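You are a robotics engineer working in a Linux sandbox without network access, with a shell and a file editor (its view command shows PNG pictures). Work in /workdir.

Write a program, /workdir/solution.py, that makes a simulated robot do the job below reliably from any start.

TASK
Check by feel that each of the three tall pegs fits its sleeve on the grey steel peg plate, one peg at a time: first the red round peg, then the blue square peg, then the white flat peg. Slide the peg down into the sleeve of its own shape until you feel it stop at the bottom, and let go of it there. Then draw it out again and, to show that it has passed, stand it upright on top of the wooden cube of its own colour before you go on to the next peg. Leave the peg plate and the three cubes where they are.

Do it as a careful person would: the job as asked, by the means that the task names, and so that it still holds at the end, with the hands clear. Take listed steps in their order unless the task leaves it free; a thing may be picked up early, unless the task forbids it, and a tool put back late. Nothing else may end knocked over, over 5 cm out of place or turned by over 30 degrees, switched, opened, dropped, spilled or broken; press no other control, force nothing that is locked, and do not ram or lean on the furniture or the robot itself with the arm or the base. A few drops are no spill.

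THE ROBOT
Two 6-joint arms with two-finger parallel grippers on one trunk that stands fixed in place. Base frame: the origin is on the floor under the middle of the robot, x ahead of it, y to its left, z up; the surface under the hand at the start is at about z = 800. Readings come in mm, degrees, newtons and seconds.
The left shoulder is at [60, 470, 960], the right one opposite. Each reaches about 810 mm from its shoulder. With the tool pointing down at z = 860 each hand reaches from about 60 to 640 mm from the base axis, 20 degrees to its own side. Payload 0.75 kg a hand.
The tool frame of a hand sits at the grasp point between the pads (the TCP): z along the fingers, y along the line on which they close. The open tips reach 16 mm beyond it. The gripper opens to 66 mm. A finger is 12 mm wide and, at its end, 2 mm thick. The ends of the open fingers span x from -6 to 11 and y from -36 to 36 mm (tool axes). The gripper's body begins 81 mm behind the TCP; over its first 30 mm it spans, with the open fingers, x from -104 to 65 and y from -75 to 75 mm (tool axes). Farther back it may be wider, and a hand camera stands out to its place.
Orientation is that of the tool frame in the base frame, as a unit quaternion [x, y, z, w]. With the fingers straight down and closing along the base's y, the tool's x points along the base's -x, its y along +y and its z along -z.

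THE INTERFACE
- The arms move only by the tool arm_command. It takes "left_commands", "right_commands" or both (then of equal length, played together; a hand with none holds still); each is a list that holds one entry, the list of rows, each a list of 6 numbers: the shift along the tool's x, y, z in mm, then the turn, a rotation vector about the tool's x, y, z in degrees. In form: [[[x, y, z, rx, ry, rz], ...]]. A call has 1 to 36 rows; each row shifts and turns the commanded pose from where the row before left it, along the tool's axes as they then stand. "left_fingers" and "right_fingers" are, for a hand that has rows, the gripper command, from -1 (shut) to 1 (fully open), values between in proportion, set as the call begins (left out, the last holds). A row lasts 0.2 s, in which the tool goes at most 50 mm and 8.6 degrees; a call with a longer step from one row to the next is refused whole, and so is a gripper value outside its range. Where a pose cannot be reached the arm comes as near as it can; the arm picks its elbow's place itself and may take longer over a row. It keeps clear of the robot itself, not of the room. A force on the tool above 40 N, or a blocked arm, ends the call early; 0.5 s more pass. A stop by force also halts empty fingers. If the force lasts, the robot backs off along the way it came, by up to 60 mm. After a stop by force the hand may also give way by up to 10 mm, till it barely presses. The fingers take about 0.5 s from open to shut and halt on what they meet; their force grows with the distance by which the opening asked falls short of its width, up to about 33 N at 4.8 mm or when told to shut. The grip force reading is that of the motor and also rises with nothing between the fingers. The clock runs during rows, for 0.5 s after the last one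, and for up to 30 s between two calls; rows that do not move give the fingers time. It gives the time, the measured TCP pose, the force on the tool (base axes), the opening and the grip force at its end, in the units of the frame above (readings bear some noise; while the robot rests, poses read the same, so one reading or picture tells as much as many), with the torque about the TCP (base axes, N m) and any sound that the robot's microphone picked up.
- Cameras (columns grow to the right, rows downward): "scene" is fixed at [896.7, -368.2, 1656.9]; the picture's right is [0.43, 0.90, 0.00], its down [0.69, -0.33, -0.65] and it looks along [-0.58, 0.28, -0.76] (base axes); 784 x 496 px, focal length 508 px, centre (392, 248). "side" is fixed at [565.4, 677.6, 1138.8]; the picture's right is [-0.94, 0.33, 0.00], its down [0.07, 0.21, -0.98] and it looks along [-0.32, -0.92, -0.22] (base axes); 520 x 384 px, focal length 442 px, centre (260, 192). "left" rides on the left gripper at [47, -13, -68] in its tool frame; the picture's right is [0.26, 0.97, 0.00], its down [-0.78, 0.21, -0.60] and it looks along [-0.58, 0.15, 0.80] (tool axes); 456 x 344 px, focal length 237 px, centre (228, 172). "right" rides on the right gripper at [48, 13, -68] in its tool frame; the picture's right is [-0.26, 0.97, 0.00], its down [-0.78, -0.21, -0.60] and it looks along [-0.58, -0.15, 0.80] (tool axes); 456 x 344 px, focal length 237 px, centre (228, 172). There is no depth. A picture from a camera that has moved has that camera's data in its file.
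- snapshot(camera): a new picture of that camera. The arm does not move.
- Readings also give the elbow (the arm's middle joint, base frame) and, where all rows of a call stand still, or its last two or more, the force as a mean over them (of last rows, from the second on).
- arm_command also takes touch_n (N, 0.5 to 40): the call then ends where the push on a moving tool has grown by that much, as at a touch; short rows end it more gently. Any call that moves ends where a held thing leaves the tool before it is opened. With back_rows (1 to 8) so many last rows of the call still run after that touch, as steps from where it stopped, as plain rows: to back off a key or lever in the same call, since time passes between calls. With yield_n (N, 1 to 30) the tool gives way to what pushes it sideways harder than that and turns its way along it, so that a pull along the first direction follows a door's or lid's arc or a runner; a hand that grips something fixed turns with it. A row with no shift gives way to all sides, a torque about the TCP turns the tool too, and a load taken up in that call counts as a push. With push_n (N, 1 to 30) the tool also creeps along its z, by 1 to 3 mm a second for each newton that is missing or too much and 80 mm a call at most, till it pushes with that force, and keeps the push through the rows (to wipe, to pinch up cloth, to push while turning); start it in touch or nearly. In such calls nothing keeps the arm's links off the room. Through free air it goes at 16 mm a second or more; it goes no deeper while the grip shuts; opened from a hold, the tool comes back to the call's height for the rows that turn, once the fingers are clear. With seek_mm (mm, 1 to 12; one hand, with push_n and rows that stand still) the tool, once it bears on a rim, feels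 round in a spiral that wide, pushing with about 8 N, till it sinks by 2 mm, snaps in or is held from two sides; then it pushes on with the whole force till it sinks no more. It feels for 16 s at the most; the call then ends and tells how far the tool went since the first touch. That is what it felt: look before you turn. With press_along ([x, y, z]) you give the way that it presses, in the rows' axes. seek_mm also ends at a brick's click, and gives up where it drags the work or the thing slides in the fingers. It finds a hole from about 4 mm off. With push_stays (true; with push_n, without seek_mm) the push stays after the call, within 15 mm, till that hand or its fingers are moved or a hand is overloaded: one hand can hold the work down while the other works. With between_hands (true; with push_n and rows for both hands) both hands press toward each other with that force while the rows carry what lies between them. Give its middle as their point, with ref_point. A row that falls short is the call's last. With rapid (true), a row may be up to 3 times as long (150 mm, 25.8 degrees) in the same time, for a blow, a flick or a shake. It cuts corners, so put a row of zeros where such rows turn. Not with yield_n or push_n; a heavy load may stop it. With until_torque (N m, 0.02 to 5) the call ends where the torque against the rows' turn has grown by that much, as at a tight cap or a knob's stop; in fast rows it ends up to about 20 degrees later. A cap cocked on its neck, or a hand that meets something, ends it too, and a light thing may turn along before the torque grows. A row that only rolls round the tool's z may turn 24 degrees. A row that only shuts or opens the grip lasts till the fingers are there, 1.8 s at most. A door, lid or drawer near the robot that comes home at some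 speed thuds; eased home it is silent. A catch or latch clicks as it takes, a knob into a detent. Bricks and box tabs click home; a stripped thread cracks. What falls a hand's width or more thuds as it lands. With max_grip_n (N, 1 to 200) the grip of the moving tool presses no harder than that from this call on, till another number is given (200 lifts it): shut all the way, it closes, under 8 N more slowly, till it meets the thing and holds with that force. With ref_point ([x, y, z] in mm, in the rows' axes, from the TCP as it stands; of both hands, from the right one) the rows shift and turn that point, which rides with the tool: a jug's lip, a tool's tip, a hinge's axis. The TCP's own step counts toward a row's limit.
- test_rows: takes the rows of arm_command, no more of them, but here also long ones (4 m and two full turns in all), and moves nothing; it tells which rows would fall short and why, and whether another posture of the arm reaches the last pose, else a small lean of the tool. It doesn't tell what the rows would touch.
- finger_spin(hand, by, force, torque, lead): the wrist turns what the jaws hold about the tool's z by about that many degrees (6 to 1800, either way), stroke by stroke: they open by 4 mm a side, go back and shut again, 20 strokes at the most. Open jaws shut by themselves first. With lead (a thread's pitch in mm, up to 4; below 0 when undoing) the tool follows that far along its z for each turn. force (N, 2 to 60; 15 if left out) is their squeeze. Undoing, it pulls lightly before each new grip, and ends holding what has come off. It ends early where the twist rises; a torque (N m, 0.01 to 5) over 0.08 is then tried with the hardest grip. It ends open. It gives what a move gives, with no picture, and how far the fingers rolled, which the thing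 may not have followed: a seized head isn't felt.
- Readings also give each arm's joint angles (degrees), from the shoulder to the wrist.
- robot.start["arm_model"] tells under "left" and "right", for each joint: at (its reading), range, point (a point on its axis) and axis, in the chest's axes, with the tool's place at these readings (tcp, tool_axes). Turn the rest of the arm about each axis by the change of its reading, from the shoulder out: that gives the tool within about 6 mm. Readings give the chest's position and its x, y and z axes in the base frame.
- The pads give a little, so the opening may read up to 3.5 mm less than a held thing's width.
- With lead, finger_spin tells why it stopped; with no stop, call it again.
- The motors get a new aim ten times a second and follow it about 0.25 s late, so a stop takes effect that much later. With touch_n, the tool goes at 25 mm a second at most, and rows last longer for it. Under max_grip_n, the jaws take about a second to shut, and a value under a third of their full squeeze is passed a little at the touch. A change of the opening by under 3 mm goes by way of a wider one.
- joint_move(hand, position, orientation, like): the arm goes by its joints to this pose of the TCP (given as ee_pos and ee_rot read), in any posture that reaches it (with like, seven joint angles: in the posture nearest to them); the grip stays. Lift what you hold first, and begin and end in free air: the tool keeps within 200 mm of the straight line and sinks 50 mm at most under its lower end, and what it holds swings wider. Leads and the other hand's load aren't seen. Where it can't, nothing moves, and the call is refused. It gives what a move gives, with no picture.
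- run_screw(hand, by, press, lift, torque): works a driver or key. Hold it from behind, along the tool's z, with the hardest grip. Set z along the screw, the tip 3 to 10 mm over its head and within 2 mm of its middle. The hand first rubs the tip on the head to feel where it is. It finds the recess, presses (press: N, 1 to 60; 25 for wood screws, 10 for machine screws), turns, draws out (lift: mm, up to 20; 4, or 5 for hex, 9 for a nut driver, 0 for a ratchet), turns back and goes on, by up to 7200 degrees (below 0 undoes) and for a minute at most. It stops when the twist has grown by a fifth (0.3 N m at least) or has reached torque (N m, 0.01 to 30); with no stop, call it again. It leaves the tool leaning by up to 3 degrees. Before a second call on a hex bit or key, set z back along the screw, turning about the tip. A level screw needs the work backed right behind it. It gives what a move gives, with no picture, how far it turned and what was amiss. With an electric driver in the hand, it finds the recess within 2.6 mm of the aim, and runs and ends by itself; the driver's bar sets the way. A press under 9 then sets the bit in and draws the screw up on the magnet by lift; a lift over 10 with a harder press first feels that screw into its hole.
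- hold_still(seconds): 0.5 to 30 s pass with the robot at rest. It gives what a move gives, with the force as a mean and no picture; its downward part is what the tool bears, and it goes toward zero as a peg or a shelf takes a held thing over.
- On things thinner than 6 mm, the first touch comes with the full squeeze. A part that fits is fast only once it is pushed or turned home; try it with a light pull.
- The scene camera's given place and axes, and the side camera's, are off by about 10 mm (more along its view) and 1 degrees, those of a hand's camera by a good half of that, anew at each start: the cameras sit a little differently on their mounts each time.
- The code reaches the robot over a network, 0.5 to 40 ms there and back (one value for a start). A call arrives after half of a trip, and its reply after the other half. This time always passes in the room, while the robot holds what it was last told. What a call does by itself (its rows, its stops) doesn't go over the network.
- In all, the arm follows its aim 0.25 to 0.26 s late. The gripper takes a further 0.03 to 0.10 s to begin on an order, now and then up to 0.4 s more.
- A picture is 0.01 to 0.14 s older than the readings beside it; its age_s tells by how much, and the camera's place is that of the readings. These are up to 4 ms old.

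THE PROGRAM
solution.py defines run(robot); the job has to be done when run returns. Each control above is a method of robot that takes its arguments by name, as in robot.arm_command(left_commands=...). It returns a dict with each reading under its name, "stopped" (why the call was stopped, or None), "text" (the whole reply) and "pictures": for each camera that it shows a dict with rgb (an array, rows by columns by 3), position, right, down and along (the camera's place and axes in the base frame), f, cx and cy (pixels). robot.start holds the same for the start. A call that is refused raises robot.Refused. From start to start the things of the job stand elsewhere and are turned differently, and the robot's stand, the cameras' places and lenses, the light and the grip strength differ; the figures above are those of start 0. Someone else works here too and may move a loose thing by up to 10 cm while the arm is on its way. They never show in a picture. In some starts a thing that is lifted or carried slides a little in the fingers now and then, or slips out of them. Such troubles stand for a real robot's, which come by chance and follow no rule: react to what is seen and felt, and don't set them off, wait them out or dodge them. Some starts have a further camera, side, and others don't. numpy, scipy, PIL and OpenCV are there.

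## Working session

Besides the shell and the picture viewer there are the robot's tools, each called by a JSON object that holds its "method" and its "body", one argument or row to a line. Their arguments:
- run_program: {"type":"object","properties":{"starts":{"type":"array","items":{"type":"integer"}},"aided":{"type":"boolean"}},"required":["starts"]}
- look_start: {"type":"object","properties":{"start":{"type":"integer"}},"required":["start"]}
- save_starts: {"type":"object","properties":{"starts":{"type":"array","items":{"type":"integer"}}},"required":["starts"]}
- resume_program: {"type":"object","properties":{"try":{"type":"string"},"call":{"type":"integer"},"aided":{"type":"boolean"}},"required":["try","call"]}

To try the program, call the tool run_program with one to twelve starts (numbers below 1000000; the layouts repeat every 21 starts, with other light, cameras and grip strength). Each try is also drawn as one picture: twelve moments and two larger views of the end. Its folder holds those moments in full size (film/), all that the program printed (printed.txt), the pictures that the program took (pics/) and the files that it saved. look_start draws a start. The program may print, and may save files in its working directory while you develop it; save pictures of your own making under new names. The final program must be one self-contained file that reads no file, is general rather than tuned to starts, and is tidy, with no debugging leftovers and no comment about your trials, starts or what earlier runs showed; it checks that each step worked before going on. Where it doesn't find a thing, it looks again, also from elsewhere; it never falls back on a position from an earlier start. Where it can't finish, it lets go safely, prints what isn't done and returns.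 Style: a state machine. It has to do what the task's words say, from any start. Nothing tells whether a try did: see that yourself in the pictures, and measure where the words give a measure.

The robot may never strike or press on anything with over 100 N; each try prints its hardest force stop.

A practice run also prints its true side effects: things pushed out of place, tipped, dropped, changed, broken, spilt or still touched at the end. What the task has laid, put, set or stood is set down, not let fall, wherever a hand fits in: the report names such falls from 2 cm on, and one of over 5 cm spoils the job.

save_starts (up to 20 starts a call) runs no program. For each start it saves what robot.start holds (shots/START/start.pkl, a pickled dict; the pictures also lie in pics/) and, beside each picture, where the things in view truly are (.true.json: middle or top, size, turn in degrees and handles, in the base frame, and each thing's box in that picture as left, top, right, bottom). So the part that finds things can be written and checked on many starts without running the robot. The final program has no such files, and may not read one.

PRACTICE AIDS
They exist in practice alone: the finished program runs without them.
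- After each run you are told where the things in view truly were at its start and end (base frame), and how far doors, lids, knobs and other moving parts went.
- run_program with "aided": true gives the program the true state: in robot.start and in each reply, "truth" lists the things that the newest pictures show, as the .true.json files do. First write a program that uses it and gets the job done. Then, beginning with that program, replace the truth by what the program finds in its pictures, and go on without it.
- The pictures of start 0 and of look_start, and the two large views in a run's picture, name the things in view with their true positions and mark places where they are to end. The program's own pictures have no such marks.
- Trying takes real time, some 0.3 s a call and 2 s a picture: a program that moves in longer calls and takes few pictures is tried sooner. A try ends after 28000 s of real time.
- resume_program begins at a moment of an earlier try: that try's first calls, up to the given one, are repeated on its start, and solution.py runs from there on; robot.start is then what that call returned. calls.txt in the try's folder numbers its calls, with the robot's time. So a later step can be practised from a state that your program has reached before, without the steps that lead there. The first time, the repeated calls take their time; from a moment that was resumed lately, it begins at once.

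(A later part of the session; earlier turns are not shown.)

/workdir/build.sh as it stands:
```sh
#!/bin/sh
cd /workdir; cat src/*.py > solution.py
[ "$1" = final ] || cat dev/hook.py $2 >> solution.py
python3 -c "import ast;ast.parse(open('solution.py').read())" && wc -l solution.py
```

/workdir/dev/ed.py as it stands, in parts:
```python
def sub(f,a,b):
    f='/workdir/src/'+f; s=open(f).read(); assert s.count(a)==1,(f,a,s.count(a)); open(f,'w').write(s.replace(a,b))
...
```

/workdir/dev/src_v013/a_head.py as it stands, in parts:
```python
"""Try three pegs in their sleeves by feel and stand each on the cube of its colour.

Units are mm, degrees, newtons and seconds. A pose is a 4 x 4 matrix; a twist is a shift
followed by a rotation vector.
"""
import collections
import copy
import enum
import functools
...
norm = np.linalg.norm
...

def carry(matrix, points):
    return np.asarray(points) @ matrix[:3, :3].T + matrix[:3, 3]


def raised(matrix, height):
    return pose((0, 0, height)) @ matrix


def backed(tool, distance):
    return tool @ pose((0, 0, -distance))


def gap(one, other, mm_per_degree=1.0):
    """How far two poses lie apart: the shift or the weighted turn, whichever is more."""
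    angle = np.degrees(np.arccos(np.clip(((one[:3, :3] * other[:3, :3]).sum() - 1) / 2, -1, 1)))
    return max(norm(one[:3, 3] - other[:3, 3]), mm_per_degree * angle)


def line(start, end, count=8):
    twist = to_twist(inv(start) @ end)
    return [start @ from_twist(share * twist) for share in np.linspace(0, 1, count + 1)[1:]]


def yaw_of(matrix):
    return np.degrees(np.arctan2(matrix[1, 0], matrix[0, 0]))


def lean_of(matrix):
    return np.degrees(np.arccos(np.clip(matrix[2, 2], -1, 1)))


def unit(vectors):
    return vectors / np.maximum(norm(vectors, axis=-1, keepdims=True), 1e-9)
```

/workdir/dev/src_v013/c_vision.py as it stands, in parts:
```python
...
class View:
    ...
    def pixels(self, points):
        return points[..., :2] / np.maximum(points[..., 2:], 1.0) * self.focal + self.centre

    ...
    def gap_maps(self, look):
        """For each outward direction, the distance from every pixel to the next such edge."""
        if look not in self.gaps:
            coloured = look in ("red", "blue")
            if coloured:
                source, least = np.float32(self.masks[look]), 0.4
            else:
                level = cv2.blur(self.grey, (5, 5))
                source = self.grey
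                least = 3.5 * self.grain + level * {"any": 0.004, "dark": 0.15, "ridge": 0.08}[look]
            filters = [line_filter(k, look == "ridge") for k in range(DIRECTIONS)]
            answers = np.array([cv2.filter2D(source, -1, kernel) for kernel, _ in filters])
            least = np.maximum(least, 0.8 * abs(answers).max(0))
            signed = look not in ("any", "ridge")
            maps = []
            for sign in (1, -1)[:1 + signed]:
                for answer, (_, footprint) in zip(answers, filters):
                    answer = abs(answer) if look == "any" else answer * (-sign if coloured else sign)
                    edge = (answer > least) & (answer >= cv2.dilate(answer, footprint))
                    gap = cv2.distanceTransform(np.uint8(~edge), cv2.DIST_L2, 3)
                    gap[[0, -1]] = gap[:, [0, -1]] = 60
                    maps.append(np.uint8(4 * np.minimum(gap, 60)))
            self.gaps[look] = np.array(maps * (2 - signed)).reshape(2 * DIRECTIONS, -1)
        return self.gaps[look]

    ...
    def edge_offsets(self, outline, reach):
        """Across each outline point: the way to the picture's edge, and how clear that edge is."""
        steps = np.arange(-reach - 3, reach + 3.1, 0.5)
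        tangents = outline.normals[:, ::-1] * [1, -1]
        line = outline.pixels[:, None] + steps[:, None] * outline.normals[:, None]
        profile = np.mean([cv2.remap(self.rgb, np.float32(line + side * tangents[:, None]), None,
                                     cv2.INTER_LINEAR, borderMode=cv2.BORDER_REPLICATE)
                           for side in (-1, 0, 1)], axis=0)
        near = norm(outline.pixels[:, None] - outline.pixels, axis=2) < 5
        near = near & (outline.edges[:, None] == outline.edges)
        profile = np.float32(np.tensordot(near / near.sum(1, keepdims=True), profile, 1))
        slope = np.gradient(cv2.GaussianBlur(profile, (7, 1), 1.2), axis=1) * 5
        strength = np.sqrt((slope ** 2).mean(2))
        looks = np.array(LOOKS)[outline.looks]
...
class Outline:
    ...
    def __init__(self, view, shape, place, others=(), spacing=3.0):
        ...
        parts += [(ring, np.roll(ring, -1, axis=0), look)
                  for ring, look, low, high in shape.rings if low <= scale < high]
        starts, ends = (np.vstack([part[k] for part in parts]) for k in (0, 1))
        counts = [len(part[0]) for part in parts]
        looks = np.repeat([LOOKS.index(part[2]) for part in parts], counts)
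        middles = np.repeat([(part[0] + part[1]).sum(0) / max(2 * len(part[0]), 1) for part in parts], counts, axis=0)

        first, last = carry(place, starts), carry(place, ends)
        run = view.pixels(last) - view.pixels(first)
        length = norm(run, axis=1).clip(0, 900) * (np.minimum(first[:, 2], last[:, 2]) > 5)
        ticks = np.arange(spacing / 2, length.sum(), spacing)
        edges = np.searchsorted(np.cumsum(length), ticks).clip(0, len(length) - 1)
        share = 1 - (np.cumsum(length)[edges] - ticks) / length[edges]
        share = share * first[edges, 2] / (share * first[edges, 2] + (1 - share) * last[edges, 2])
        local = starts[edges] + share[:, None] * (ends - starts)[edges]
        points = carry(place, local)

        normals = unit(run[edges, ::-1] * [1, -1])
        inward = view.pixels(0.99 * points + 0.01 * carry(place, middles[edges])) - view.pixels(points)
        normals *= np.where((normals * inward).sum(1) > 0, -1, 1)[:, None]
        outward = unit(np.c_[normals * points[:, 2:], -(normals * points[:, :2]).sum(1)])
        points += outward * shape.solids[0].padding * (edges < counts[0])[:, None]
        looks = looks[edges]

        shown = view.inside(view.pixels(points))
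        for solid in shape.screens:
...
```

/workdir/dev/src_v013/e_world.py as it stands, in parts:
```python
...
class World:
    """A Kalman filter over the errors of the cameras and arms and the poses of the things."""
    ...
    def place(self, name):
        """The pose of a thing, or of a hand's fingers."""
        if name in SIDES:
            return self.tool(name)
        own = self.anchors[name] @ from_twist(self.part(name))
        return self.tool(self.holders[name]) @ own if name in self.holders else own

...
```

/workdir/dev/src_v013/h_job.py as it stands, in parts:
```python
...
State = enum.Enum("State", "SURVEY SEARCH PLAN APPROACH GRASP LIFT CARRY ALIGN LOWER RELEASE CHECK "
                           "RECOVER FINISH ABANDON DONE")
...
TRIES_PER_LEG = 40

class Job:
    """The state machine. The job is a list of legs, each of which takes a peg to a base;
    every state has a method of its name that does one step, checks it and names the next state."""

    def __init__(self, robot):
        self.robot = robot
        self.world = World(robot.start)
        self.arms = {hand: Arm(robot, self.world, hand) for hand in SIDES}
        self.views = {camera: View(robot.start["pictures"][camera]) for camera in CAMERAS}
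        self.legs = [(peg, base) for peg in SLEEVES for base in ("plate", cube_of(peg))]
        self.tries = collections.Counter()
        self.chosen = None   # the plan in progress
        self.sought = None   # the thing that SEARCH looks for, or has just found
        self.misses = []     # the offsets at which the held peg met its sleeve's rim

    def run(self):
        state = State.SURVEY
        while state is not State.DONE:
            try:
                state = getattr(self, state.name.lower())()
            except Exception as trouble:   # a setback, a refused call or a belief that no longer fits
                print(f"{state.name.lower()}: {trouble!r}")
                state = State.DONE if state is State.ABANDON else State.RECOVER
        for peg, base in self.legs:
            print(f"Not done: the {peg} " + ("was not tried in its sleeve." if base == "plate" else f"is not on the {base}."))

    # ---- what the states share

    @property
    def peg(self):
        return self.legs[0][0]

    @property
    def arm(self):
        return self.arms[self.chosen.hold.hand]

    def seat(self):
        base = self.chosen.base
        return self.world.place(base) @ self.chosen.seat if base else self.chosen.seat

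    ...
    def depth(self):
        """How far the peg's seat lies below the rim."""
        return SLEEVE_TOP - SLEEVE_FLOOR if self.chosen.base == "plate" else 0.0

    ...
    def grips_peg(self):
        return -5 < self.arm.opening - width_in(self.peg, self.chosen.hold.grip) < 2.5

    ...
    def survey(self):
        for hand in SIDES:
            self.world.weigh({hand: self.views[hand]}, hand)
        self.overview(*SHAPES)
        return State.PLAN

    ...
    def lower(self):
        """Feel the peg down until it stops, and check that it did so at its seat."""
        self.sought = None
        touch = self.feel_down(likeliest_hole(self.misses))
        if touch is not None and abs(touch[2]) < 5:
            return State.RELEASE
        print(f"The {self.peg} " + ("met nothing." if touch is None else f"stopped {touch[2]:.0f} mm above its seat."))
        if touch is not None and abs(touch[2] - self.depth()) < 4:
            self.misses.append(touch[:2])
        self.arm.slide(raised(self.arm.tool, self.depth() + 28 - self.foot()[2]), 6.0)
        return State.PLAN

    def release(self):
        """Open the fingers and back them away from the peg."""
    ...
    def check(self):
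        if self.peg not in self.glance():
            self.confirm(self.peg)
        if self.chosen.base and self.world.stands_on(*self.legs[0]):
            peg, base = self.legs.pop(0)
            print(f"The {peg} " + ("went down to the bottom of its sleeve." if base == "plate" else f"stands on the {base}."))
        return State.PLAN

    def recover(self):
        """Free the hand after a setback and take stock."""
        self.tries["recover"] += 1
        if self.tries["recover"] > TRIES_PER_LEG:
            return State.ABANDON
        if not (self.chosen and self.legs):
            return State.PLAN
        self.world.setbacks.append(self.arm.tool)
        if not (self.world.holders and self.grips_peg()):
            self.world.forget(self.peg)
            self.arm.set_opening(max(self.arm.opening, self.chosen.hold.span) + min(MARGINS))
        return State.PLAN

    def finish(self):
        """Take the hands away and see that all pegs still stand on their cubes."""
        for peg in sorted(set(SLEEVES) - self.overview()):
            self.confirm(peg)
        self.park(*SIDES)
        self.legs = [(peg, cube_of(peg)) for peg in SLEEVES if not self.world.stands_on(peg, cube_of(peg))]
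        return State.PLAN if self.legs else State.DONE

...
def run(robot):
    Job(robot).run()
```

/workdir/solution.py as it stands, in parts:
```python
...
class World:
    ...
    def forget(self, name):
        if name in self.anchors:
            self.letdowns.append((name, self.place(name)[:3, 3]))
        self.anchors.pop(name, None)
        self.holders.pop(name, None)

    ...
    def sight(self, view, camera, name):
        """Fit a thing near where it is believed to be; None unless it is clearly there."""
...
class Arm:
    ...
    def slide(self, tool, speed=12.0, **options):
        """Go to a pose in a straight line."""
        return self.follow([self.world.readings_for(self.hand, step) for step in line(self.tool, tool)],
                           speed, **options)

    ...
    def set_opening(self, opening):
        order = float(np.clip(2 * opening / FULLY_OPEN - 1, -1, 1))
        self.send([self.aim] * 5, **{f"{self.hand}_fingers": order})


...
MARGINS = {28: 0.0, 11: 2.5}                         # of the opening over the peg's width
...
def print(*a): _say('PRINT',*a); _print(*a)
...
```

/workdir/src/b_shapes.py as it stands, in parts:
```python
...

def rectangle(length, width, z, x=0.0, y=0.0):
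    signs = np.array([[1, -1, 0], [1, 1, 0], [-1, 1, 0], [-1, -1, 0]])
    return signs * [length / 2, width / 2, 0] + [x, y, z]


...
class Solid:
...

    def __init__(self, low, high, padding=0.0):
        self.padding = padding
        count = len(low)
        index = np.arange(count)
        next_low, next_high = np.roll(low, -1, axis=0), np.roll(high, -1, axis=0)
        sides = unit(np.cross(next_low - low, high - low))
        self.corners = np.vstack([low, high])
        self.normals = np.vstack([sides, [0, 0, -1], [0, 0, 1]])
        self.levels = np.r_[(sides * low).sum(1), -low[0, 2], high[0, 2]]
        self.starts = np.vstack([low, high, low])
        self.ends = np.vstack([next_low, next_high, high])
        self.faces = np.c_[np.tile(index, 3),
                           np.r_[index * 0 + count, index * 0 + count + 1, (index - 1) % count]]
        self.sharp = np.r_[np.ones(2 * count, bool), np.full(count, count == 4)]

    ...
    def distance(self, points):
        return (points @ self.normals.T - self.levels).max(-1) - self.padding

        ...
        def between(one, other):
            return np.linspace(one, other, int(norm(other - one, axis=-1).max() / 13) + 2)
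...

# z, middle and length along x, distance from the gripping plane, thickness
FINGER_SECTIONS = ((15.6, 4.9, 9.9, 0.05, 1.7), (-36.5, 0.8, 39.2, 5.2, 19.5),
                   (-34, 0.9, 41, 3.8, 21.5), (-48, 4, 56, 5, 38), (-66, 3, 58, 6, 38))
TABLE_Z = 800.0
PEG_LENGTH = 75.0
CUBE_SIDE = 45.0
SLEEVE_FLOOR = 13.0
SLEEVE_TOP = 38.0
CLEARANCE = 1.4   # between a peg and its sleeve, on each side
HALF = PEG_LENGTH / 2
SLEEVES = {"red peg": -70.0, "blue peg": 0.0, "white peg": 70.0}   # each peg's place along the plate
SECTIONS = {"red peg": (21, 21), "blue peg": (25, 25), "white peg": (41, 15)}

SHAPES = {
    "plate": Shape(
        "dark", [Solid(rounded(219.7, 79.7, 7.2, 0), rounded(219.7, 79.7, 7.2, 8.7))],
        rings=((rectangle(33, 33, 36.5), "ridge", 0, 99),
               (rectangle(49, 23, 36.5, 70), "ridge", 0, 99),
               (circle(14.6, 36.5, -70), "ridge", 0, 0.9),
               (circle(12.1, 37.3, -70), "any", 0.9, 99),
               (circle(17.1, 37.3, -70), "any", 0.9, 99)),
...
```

```bash
cd /workdir && export OMP_NUM_THREADS=1 && PYTHONPATH=dev python3 - <<'E'
from ed import *
import re,glob
# names that shadowed others
for f in glob.glob('src/*.py'):
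    s=open(f).read()
    s=re.sub(r'(?<!def )\bcarry\(', 'mapped(', s).replace('def carry(matrix','def mapped(matrix')
    open(f,'w').write(s)
sub('c_vision.py','''                    gap = cv2.distanceTransform(np.uint8(~edge), cv2.DIST_L2, 3)
                    gap[[0, -1]] = gap[:, [0, -1]] = 60
                    maps.append(np.uint8(4 * np.minimum(gap, 60)))''','''                    distance = cv2.distanceTransform(np.uint8(~edge), cv2.DIST_L2, 3)
                    distance[[0, -1]] = distance[:, [0, -1]] = 60
                    maps.append(np.uint8(4 * np.minimum(distance, 60)))''')
sub('c_vision.py','        line = outline.pixels[:, None]','        track = outline.pixels[:, None]')
sub('c_vision.py','np.float32(line + side','np.float32(track + side')

between('a_head.py','"""Try three','import collections','''"""Try three pegs in their sleeves by feel and stand each on the cube of its colour.

The things are found by fitting their outlines to the pictures. One filter holds their poses together with
the errors of the cameras and the arms, so that a hand can be steered by sight. The state machine, Job, is at the end.

Units are mm, degrees, newtons and seconds. A pose is a 4 x 4 matrix; a twist is a shift followed by a rotation vector.
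"""
''')
sub('a_head.py','''def backed(tool, distance):
''','''def backed(tool, distance):
    """The tool pose drawn back along its fingers."""
''')
sub('a_head.py','''def line(start, end, count=8):
''','''def line(start, end, count=8):
    """Evenly spaced poses after the first one up to the last."""
''')

between('b_shapes.py','# z, middle and length along x','SHAPES = {','')
sub('b_shapes.py','''shapes

def rectangle''','''shapes

TABLE_Z = 800.0
PEG_LENGTH = 75.0
HALF = PEG_LENGTH / 2
CUBE_SIDE = 45.0
SLEEVE_FLOOR, SLEEVE_TOP = 13.0, 38.0   # above the table
CLEARANCE = 1.4                         # between a peg and its sleeve, on each side
SLEEVES = {"red peg": -70.0, "blue peg": 0.0, "white peg": 70.0}   # each peg's place along the plate, in order
SECTIONS = {"red peg": (21, 21), "blue peg": (25, 25), "white peg": (41, 15)}

# From the tip to the root: z, middle and length along x, distance from the gripping plane, thickness.
FINGER_SECTIONS = ((15.6, 4.9, 9.9, 0.05, 1.7), (-36.5, 0.8, 39.2, 5.2, 19.5),
                   (-34, 0.9, 41, 3.8, 21.5), (-48, 4, 56, 5, 38), (-66, 3, 58, 6, 38))


def rectangle''')

between('h_job.py','class Job:','    def __init__','''class Job:
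    """The state machine. The job is a list of legs, each of which takes a peg to a base: its sleeve or its cube.

    Each state has a method of its name that does one step, checks it and returns the next state. A leg runs
        PLAN > APPROACH > GRASP > LIFT > PLAN > CARRY > ALIGN > LOWER > RELEASE > CHECK > PLAN.
    A thing that is not where it was leads to SEARCH, a step that goes wrong to RECOVER, and both back to PLAN.
    The job ends through FINISH, or through ABANDON if it cannot be done.
    """

''')
between('h_job.py','    def run(self):','    # ---- what the states share','''    def run(self):
        state = State.SURVEY
        while state is not State.DONE and self.tries[State.ABANDON] < 3:
            self.tries[state] += 1
            try:
                state = getattr(self, state.name.lower())()
            except Exception as trouble:   # whatever went wrong, a held peg must not be left in the air
                print(f"{state.name} went wrong: {trouble}")
                state = State.RECOVER
        for peg, base in self.legs:
            lack = "was not tried in its sleeve" if base == "plate" else f"does not stand on the {base}"
            print(f"Not done: the {peg} {lack}.")

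''')
between('h_job.py','        print(f"The {self.peg} " + ("met nothing."','        self.arm.slide(raised(self.arm.tool, self.depth() + 28','''        if touch is not None and abs(touch[2] - self.depth()) < 4:
            print(f"The {self.peg} met the rim of its sleeve.")
            self.misses.append(touch[:2])
        else:
            print(f"The {self.peg} did not stop at its seat.")
''')
between('h_job.py','            print(f"The {peg} " + ("went down','        return State.PLAN','''            outcome = "went down to the bottom of its sleeve" if base == "plate" else f"stands on the {base}"
            print(f"The {peg} {outcome}.")
''')
between('h_job.py','    def recover(self):','    def finish(self):','''    def recover(self):
        """Take stock after a setback. A hand that has lost its peg is opened, and the peg has to be found anew."""
        if self.tries[State.RECOVER] > TRIES_PER_LEG:
            return State.ABANDON
        if self.chosen and self.legs:
            self.world.setbacks.append(self.arm.tool)
            if not (self.world.holders and self.grips_peg()):
                self.world.forget(self.peg)
                self.arm.set_opening(max(self.arm.opening, self.chosen.hold.span) + min(MARGINS))
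        return State.ABANDON if self.tries[State.ABANDON] else State.PLAN

''')
E
./build.sh final; awk 'length>120{print FILENAME": "FNR": "length": "$0}' src/*.py
python3 - <<'E'
import ast,re
s=open('/workdir/solution.py').read(); t=ast.parse(s)
names=[n.name for n in ast.walk(t) if isinstance(n,(ast.FunctionDef,ast.ClassDef))]+[x.id for n in t.body if isinstance(n,ast.Assign) for tt in n.targets for x in ast.walk(tt) if isinstance(x,ast.Name)]
print([n for n in names if len(re.findall(r'\b'+n+r'\b',s))<2])
for f in ast.walk(t):
    if isinstance(f,ast.FunctionDef):
        st={x.id for x in ast.walk(f) if isinstance(x,ast.Name) and isinstance(x.ctx,ast.Store)}|{a.arg for a in f.args.args}
        ld={x.id for x in ast.walk(f) if isinstance(x,ast.Name) and isinstance(x.ctx,ast.Load)}
        if st-ld-{'_','self'}: print('unused',f.name,st-ld)
        top={n.name for n in t.body if isinstance(n,ast.FunctionDef)}
        if st&top: print('shadow',f.name,st&top)
E
```

```text
1605 solution.py
['yaw_of', '__len__', 'survey', 'approach', 'grasp', 'lift', 'carry', 'align', 'recover', 'finish', 'abandon']
shadow __init__ {'run'}
```

```bash
cd /workdir && export OMP_NUM_THREADS=1 && PYTHONPATH=dev python3 - <<'E'
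from ed import *
between('a_head.py','def yaw_of','def lean_of','')
sub('c_vision.py','        run = view.pixels(last)','        spans = view.pixels(last)')
sub('c_vision.py','norm(run, axis=1)','norm(spans, axis=1)')
sub('c_vision.py','unit(run[edges','unit(spans[edges')
E
cat >> dev/lib.py <<'E'
carry=mapped
def yaw_of(matrix): return np.degrees(np.arctan2(matrix[1, 0], matrix[0, 0]))
E
cat > dev/abandon.py <<'E'
# ---- DEV ONLY: make the job impossible in several ways
_AB={}
_survey=Job.survey
def _survey2(self):
    r=_survey(self); y=self.world.place('plate')[1,3]
    _AB['mode']=int(np.argmin(abs(np.array([-150,-36,66,210])-y))); print('MODE',_AB['mode']); _AB['job']=self
    return r
Job.survey=_survey2
_lift=Job.lift
def _lift2(self):
    if _AB['mode']==1 and len(self.legs)==5: return State.ABANDON
    r=_lift(self)
    if _AB['mode']==2 and len(self.legs)==5: _AB['hide']='red cube'
    if _AB['mode']==3 and len(self.legs)==5: _AB['hide']='blue peg'
    return State.ABANDON if _AB['mode']==0 else r
Job.lift=_lift2
_sight=World.sight
World.sight=lambda self,view,camera,name: None if name==_AB.get('hide') else _sight(self,view,camera,name)
E
grep -n "carry(" dev/hook.py; ./build.sh dev dev/abandon.py
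```

```text
1703 solution.py
```

{"method": "run_program", "body": {
  "starts": [0,2,5,9],
  "aided": true
}}

```text
start 0: the program ran to its end; ended at 98 s after 43 calls; force stops 0; side effects: none; picture: runs/015_start0/film.png
truly, at the start (base frame, mm): red round peg middle [247.0, 30.0, 837.0], turned -25.0 degrees; round sleeve top [312.0, -150.0, 813.0], turned 0.0 degrees; red wooden block middle [612.0, 39.0, 822.0], turned 73.0 degrees; blue square peg middle [319.0, -439.0, 837.0], turned 165.0 degrees; square sleeve top [382.0, -150.0, 813.0], turned 0.0 degrees; blue wooden block middle [616.0, -36.0, 822.0], turned 170.0 degrees; white flat peg middle [455.0, -293.0, 837.0], turned 169.0 degrees; flat sleeve top [452.0, -150.0, 813.0], turned 0.0 degrees; white wooden block middle [652.0, -165.0, 822.0], turned -10.0 degrees; peg plate middle [382.0, -150.0, 819.0], turned 0.0 degrees
truly, at the end (base frame, mm): red round peg middle [302.0, -51.0, 837.0], turned -101.0 degrees; round sleeve top [312.0, -150.0, 813.0], turned 0.0 degrees; red wooden block middle [612.0, 39.0, 822.0], turned 73.0 degrees; blue square peg middle [319.0, -439.0, 837.0], turned 165.0 degrees; square sleeve top [382.0, -150.0, 813.0], turned 0.0 degrees; blue wooden block middle [616.0, -36.0, 822.0], turned 170.0 degrees; white flat peg middle [455.0, -293.0, 837.0], turned 169.0 degrees; flat sleeve top [452.0, -150.0, 813.0], turned 0.0 degrees; white wooden block middle [652.0, -165.0, 822.0], turned -10.0 degrees; peg plate middle [382.0, -150.0, 819.0], turned 0.0 degrees
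MODE 0
Not done: the red peg was not tried in its sleeve.
Not done: the red peg does not stand on the red cube.
Not done: the blue peg was not tried in its sleeve.
Not done: the blue peg does not stand on the blue cube.
Not done: the white peg was not tried in its sleeve.
Not done: the white peg does not stand on the white cube.

start 2: the program ran to its end; ended at 136 s after 71 calls; force stops 0; side effects: none; picture: runs/015_start2/film.png
truly, at the start (base frame, mm): red round peg middle [230.0, 107.0, 837.0], turned 98.0 degrees; round sleeve top [260.0, -36.0, 813.0], turned 0.0 degrees; red wooden block middle [383.0, 136.0, 822.0], turned 119.0 degrees; blue square peg middle [401.0, -120.0, 837.0], turned -136.0 degrees; square sleeve top [330.0, -36.0, 813.0], turned 0.0 degrees; blue wooden block middle [591.0, -9.0, 822.0], turned -76.0 degrees; white flat peg middle [486.0, -97.0, 837.0], turned 82.0 degrees; flat sleeve top [400.0, -36.0, 813.0], turned 0.0 degrees; white wooden block middle [600.0, -98.0, 822.0], turned -1.0 degrees; peg plate middle [330.0, -36.0, 819.0], turned 0.0 degrees
truly, at the end (base frame, mm): red round peg middle [297.0, 65.0, 837.0], turned 102.0 degrees; round sleeve top [260.0, -36.0, 813.0], turned 0.0 degrees; red wooden block middle [383.0, 136.0, 822.0], turned 119.0 degrees; blue square peg middle [401.0, -120.0, 837.0], turned -136.0 degrees; square sleeve top [330.0, -36.0, 813.0], turned 0.0 degrees; blue wooden block middle [591.0, -9.0, 822.0], turned -76.0 degrees; white flat peg middle [486.0, -97.0, 837.0], turned 82.0 degrees; flat sleeve top [400.0, -36.0, 813.0], turned 0.0 degrees; white wooden block middle [600.0, -98.0, 822.0], turned -1.0 degrees; upper clamp knob middle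 [289.0, -645.0, 1109.0], turned to 0.0 degrees (shut 0.0, open 180.0); peg plate middle [330.0, -36.0, 819.0], turned 0.0 degrees
truly, parts that move: upper clamp knob turns from 0 (shut) to 180 (open) degrees: 0 at the start, 0 to 0 on the way, 0 at the end
MODE 1
The red peg went down to the bottom of its sleeve.
Not done: the red peg does not stand on the red cube.
Not done: the blue peg was not tried in its sleeve.
Not done: the blue peg does not stand on the blue cube.
Not done: the white peg was not tried in its sleeve.
Not done: the white peg does not stand on the white cube.

start 5: the program ran to its end; ended at 401 s after 188 calls; force stops 0; side effects: none; picture: runs/015_start5/film.png
truly, at the start (base frame, mm): red round peg middle [220.0, 206.0, 837.0], turned -173.0 degrees; round sleeve top [260.0, 66.0, 813.0], turned 0.0 degrees; red wooden block middle [633.0, 201.0, 822.0], turned 39.0 degrees; blue square peg middle [322.0, -143.0, 837.0], turned -139.0 degrees; square sleeve top [330.0, 66.0, 813.0], turned 0.0 degrees; blue wooden block middle [410.0, 207.0, 822.0], turned 58.0 degrees; white flat peg middle [428.0, -175.0, 837.0], turned -80.0 degrees; flat sleeve top [400.0, 66.0, 813.0], turned 0.0 degrees; white wooden block middle [578.0, -136.0, 822.0], turned -98.0 degrees; peg plate middle [330.0, 66.0, 819.0], turned 0.0 degrees
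truly, at the end (base frame, mm): red round peg middle [308.0, -32.0, 837.0], turned 176.0 degrees; round sleeve top [260.0, 66.0, 813.0], turned 0.0 degrees; red wooden block middle [633.0, 201.0, 822.0], turned 39.0 degrees; blue square peg middle [322.0, -143.0, 837.0], turned -139.0 degrees; square sleeve top [330.0, 66.0, 813.0], turned 0.0 degrees; blue wooden block middle [410.0, 207.0, 822.0], turned 58.0 degrees; white flat peg middle [428.0, -175.0, 837.0], turned -80.0 degrees; flat sleeve top [400.0, 66.0, 813.0], turned 0.0 degrees; white wooden block middle [578.0, -136.0, 822.0], turned -98.0 degrees; upper clamp knob middle [289.0, -645.0, 1109.0], turned to 0.0 degrees (shut 0.0, open 180.0); peg plate middle [330.0, 66.0, 819.0], turned 0.0 degrees
truly, parts that move: upper clamp knob turns from 0 (shut) to 180 (open) degrees: 0 at the start, 0 to 0 on the way, 0 at the end
MODE 2
The red peg went down to the bottom of its sleeve.
The red cube is nowhere to be seen.
Not done: the red peg does not stand on the red cube.
Not done: the blue peg was not tried in its sleeve.
Not done: the blue peg does not stand on the blue cube.
Not done: the white peg was not tried in its sleeve.
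Not done: the white peg does not stand on the white cube.

start 9: the program ran to its end; ended at 417 s after 189 calls; force stops 0; side effects: none; picture: runs/015_start9/film.png
truly, at the start (base frame, mm): red round peg middle [343.0, 420.0, 837.0], turned 132.0 degrees; round sleeve top [310.0, 210.0, 813.0], turned 0.0 degrees; red wooden block middle [417.0, 374.0, 822.0], turned 46.0 degrees; blue square peg middle [332.0, 131.0, 837.0], turned -99.0 degrees; square sleeve top [380.0, 210.0, 813.0], turned 0.0 degrees; blue wooden block middle [491.0, 112.0, 822.0], turned 131.0 degrees; white flat peg middle [444.0, -10.0, 837.0], turned 70.0 degrees; flat sleeve top [450.0, 210.0, 813.0], turned 0.0 degrees; white wooden block middle [585.0, 43.0, 822.0], turned -177.0 degrees; upper clamp knob middle [339.0, -645.0, 1109.0], turned to 0.0 degrees (shut 0.0, open 180.0); peg plate middle [380.0, 210.0, 819.0], turned 0.0 degrees
truly, at the end (base frame, mm): red round peg middle [417.0, 374.0, 882.0], turned 103.0 degrees; round sleeve top [310.0, 210.0, 813.0], turned 0.0 degrees; red wooden block middle [417.0, 374.0, 822.0], turned 46.0 degrees; blue square peg middle [332.0, 131.0, 837.0], turned -99.0 degrees; square sleeve top [380.0, 210.0, 813.0], turned 0.0 degrees; blue wooden block middle [491.0, 112.0, 822.0], turned 131.0 degrees; white flat peg middle [444.0, -10.0, 837.0], turned 70.0 degrees; flat sleeve top [450.0, 210.0, 813.0], turned 0.0 degrees; white wooden block middle [585.0, 43.0, 822.0], turned -177.0 degrees; peg plate middle [380.0, 210.0, 819.0], turned 0.0 degrees; upper clamp knob middle [339.0, -645.0, 1109.0], turned to 0.0 degrees (shut 0.0, open 180.0)
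truly, parts that move: upper clamp knob turns from 0 (shut) to 180 (open) degrees: 0 at the start, 0 to 0 on the way, 0 at the end
MODE 3
The red peg went down to the bottom of its sleeve.
The red peg stands on the red cube.
The blue peg is nowhere to be seen.
Not done: the blue peg was not tried in its sleeve.
Not done: the blue peg does not stand on the blue cube.
Not done: the white peg was not tried in its sleeve.
Not done: the white peg does not stand on the white cube.
```

```bash
cd /workdir && rm -rf runs/015* && ./build.sh dev
```

```text
1685 solution.py
```

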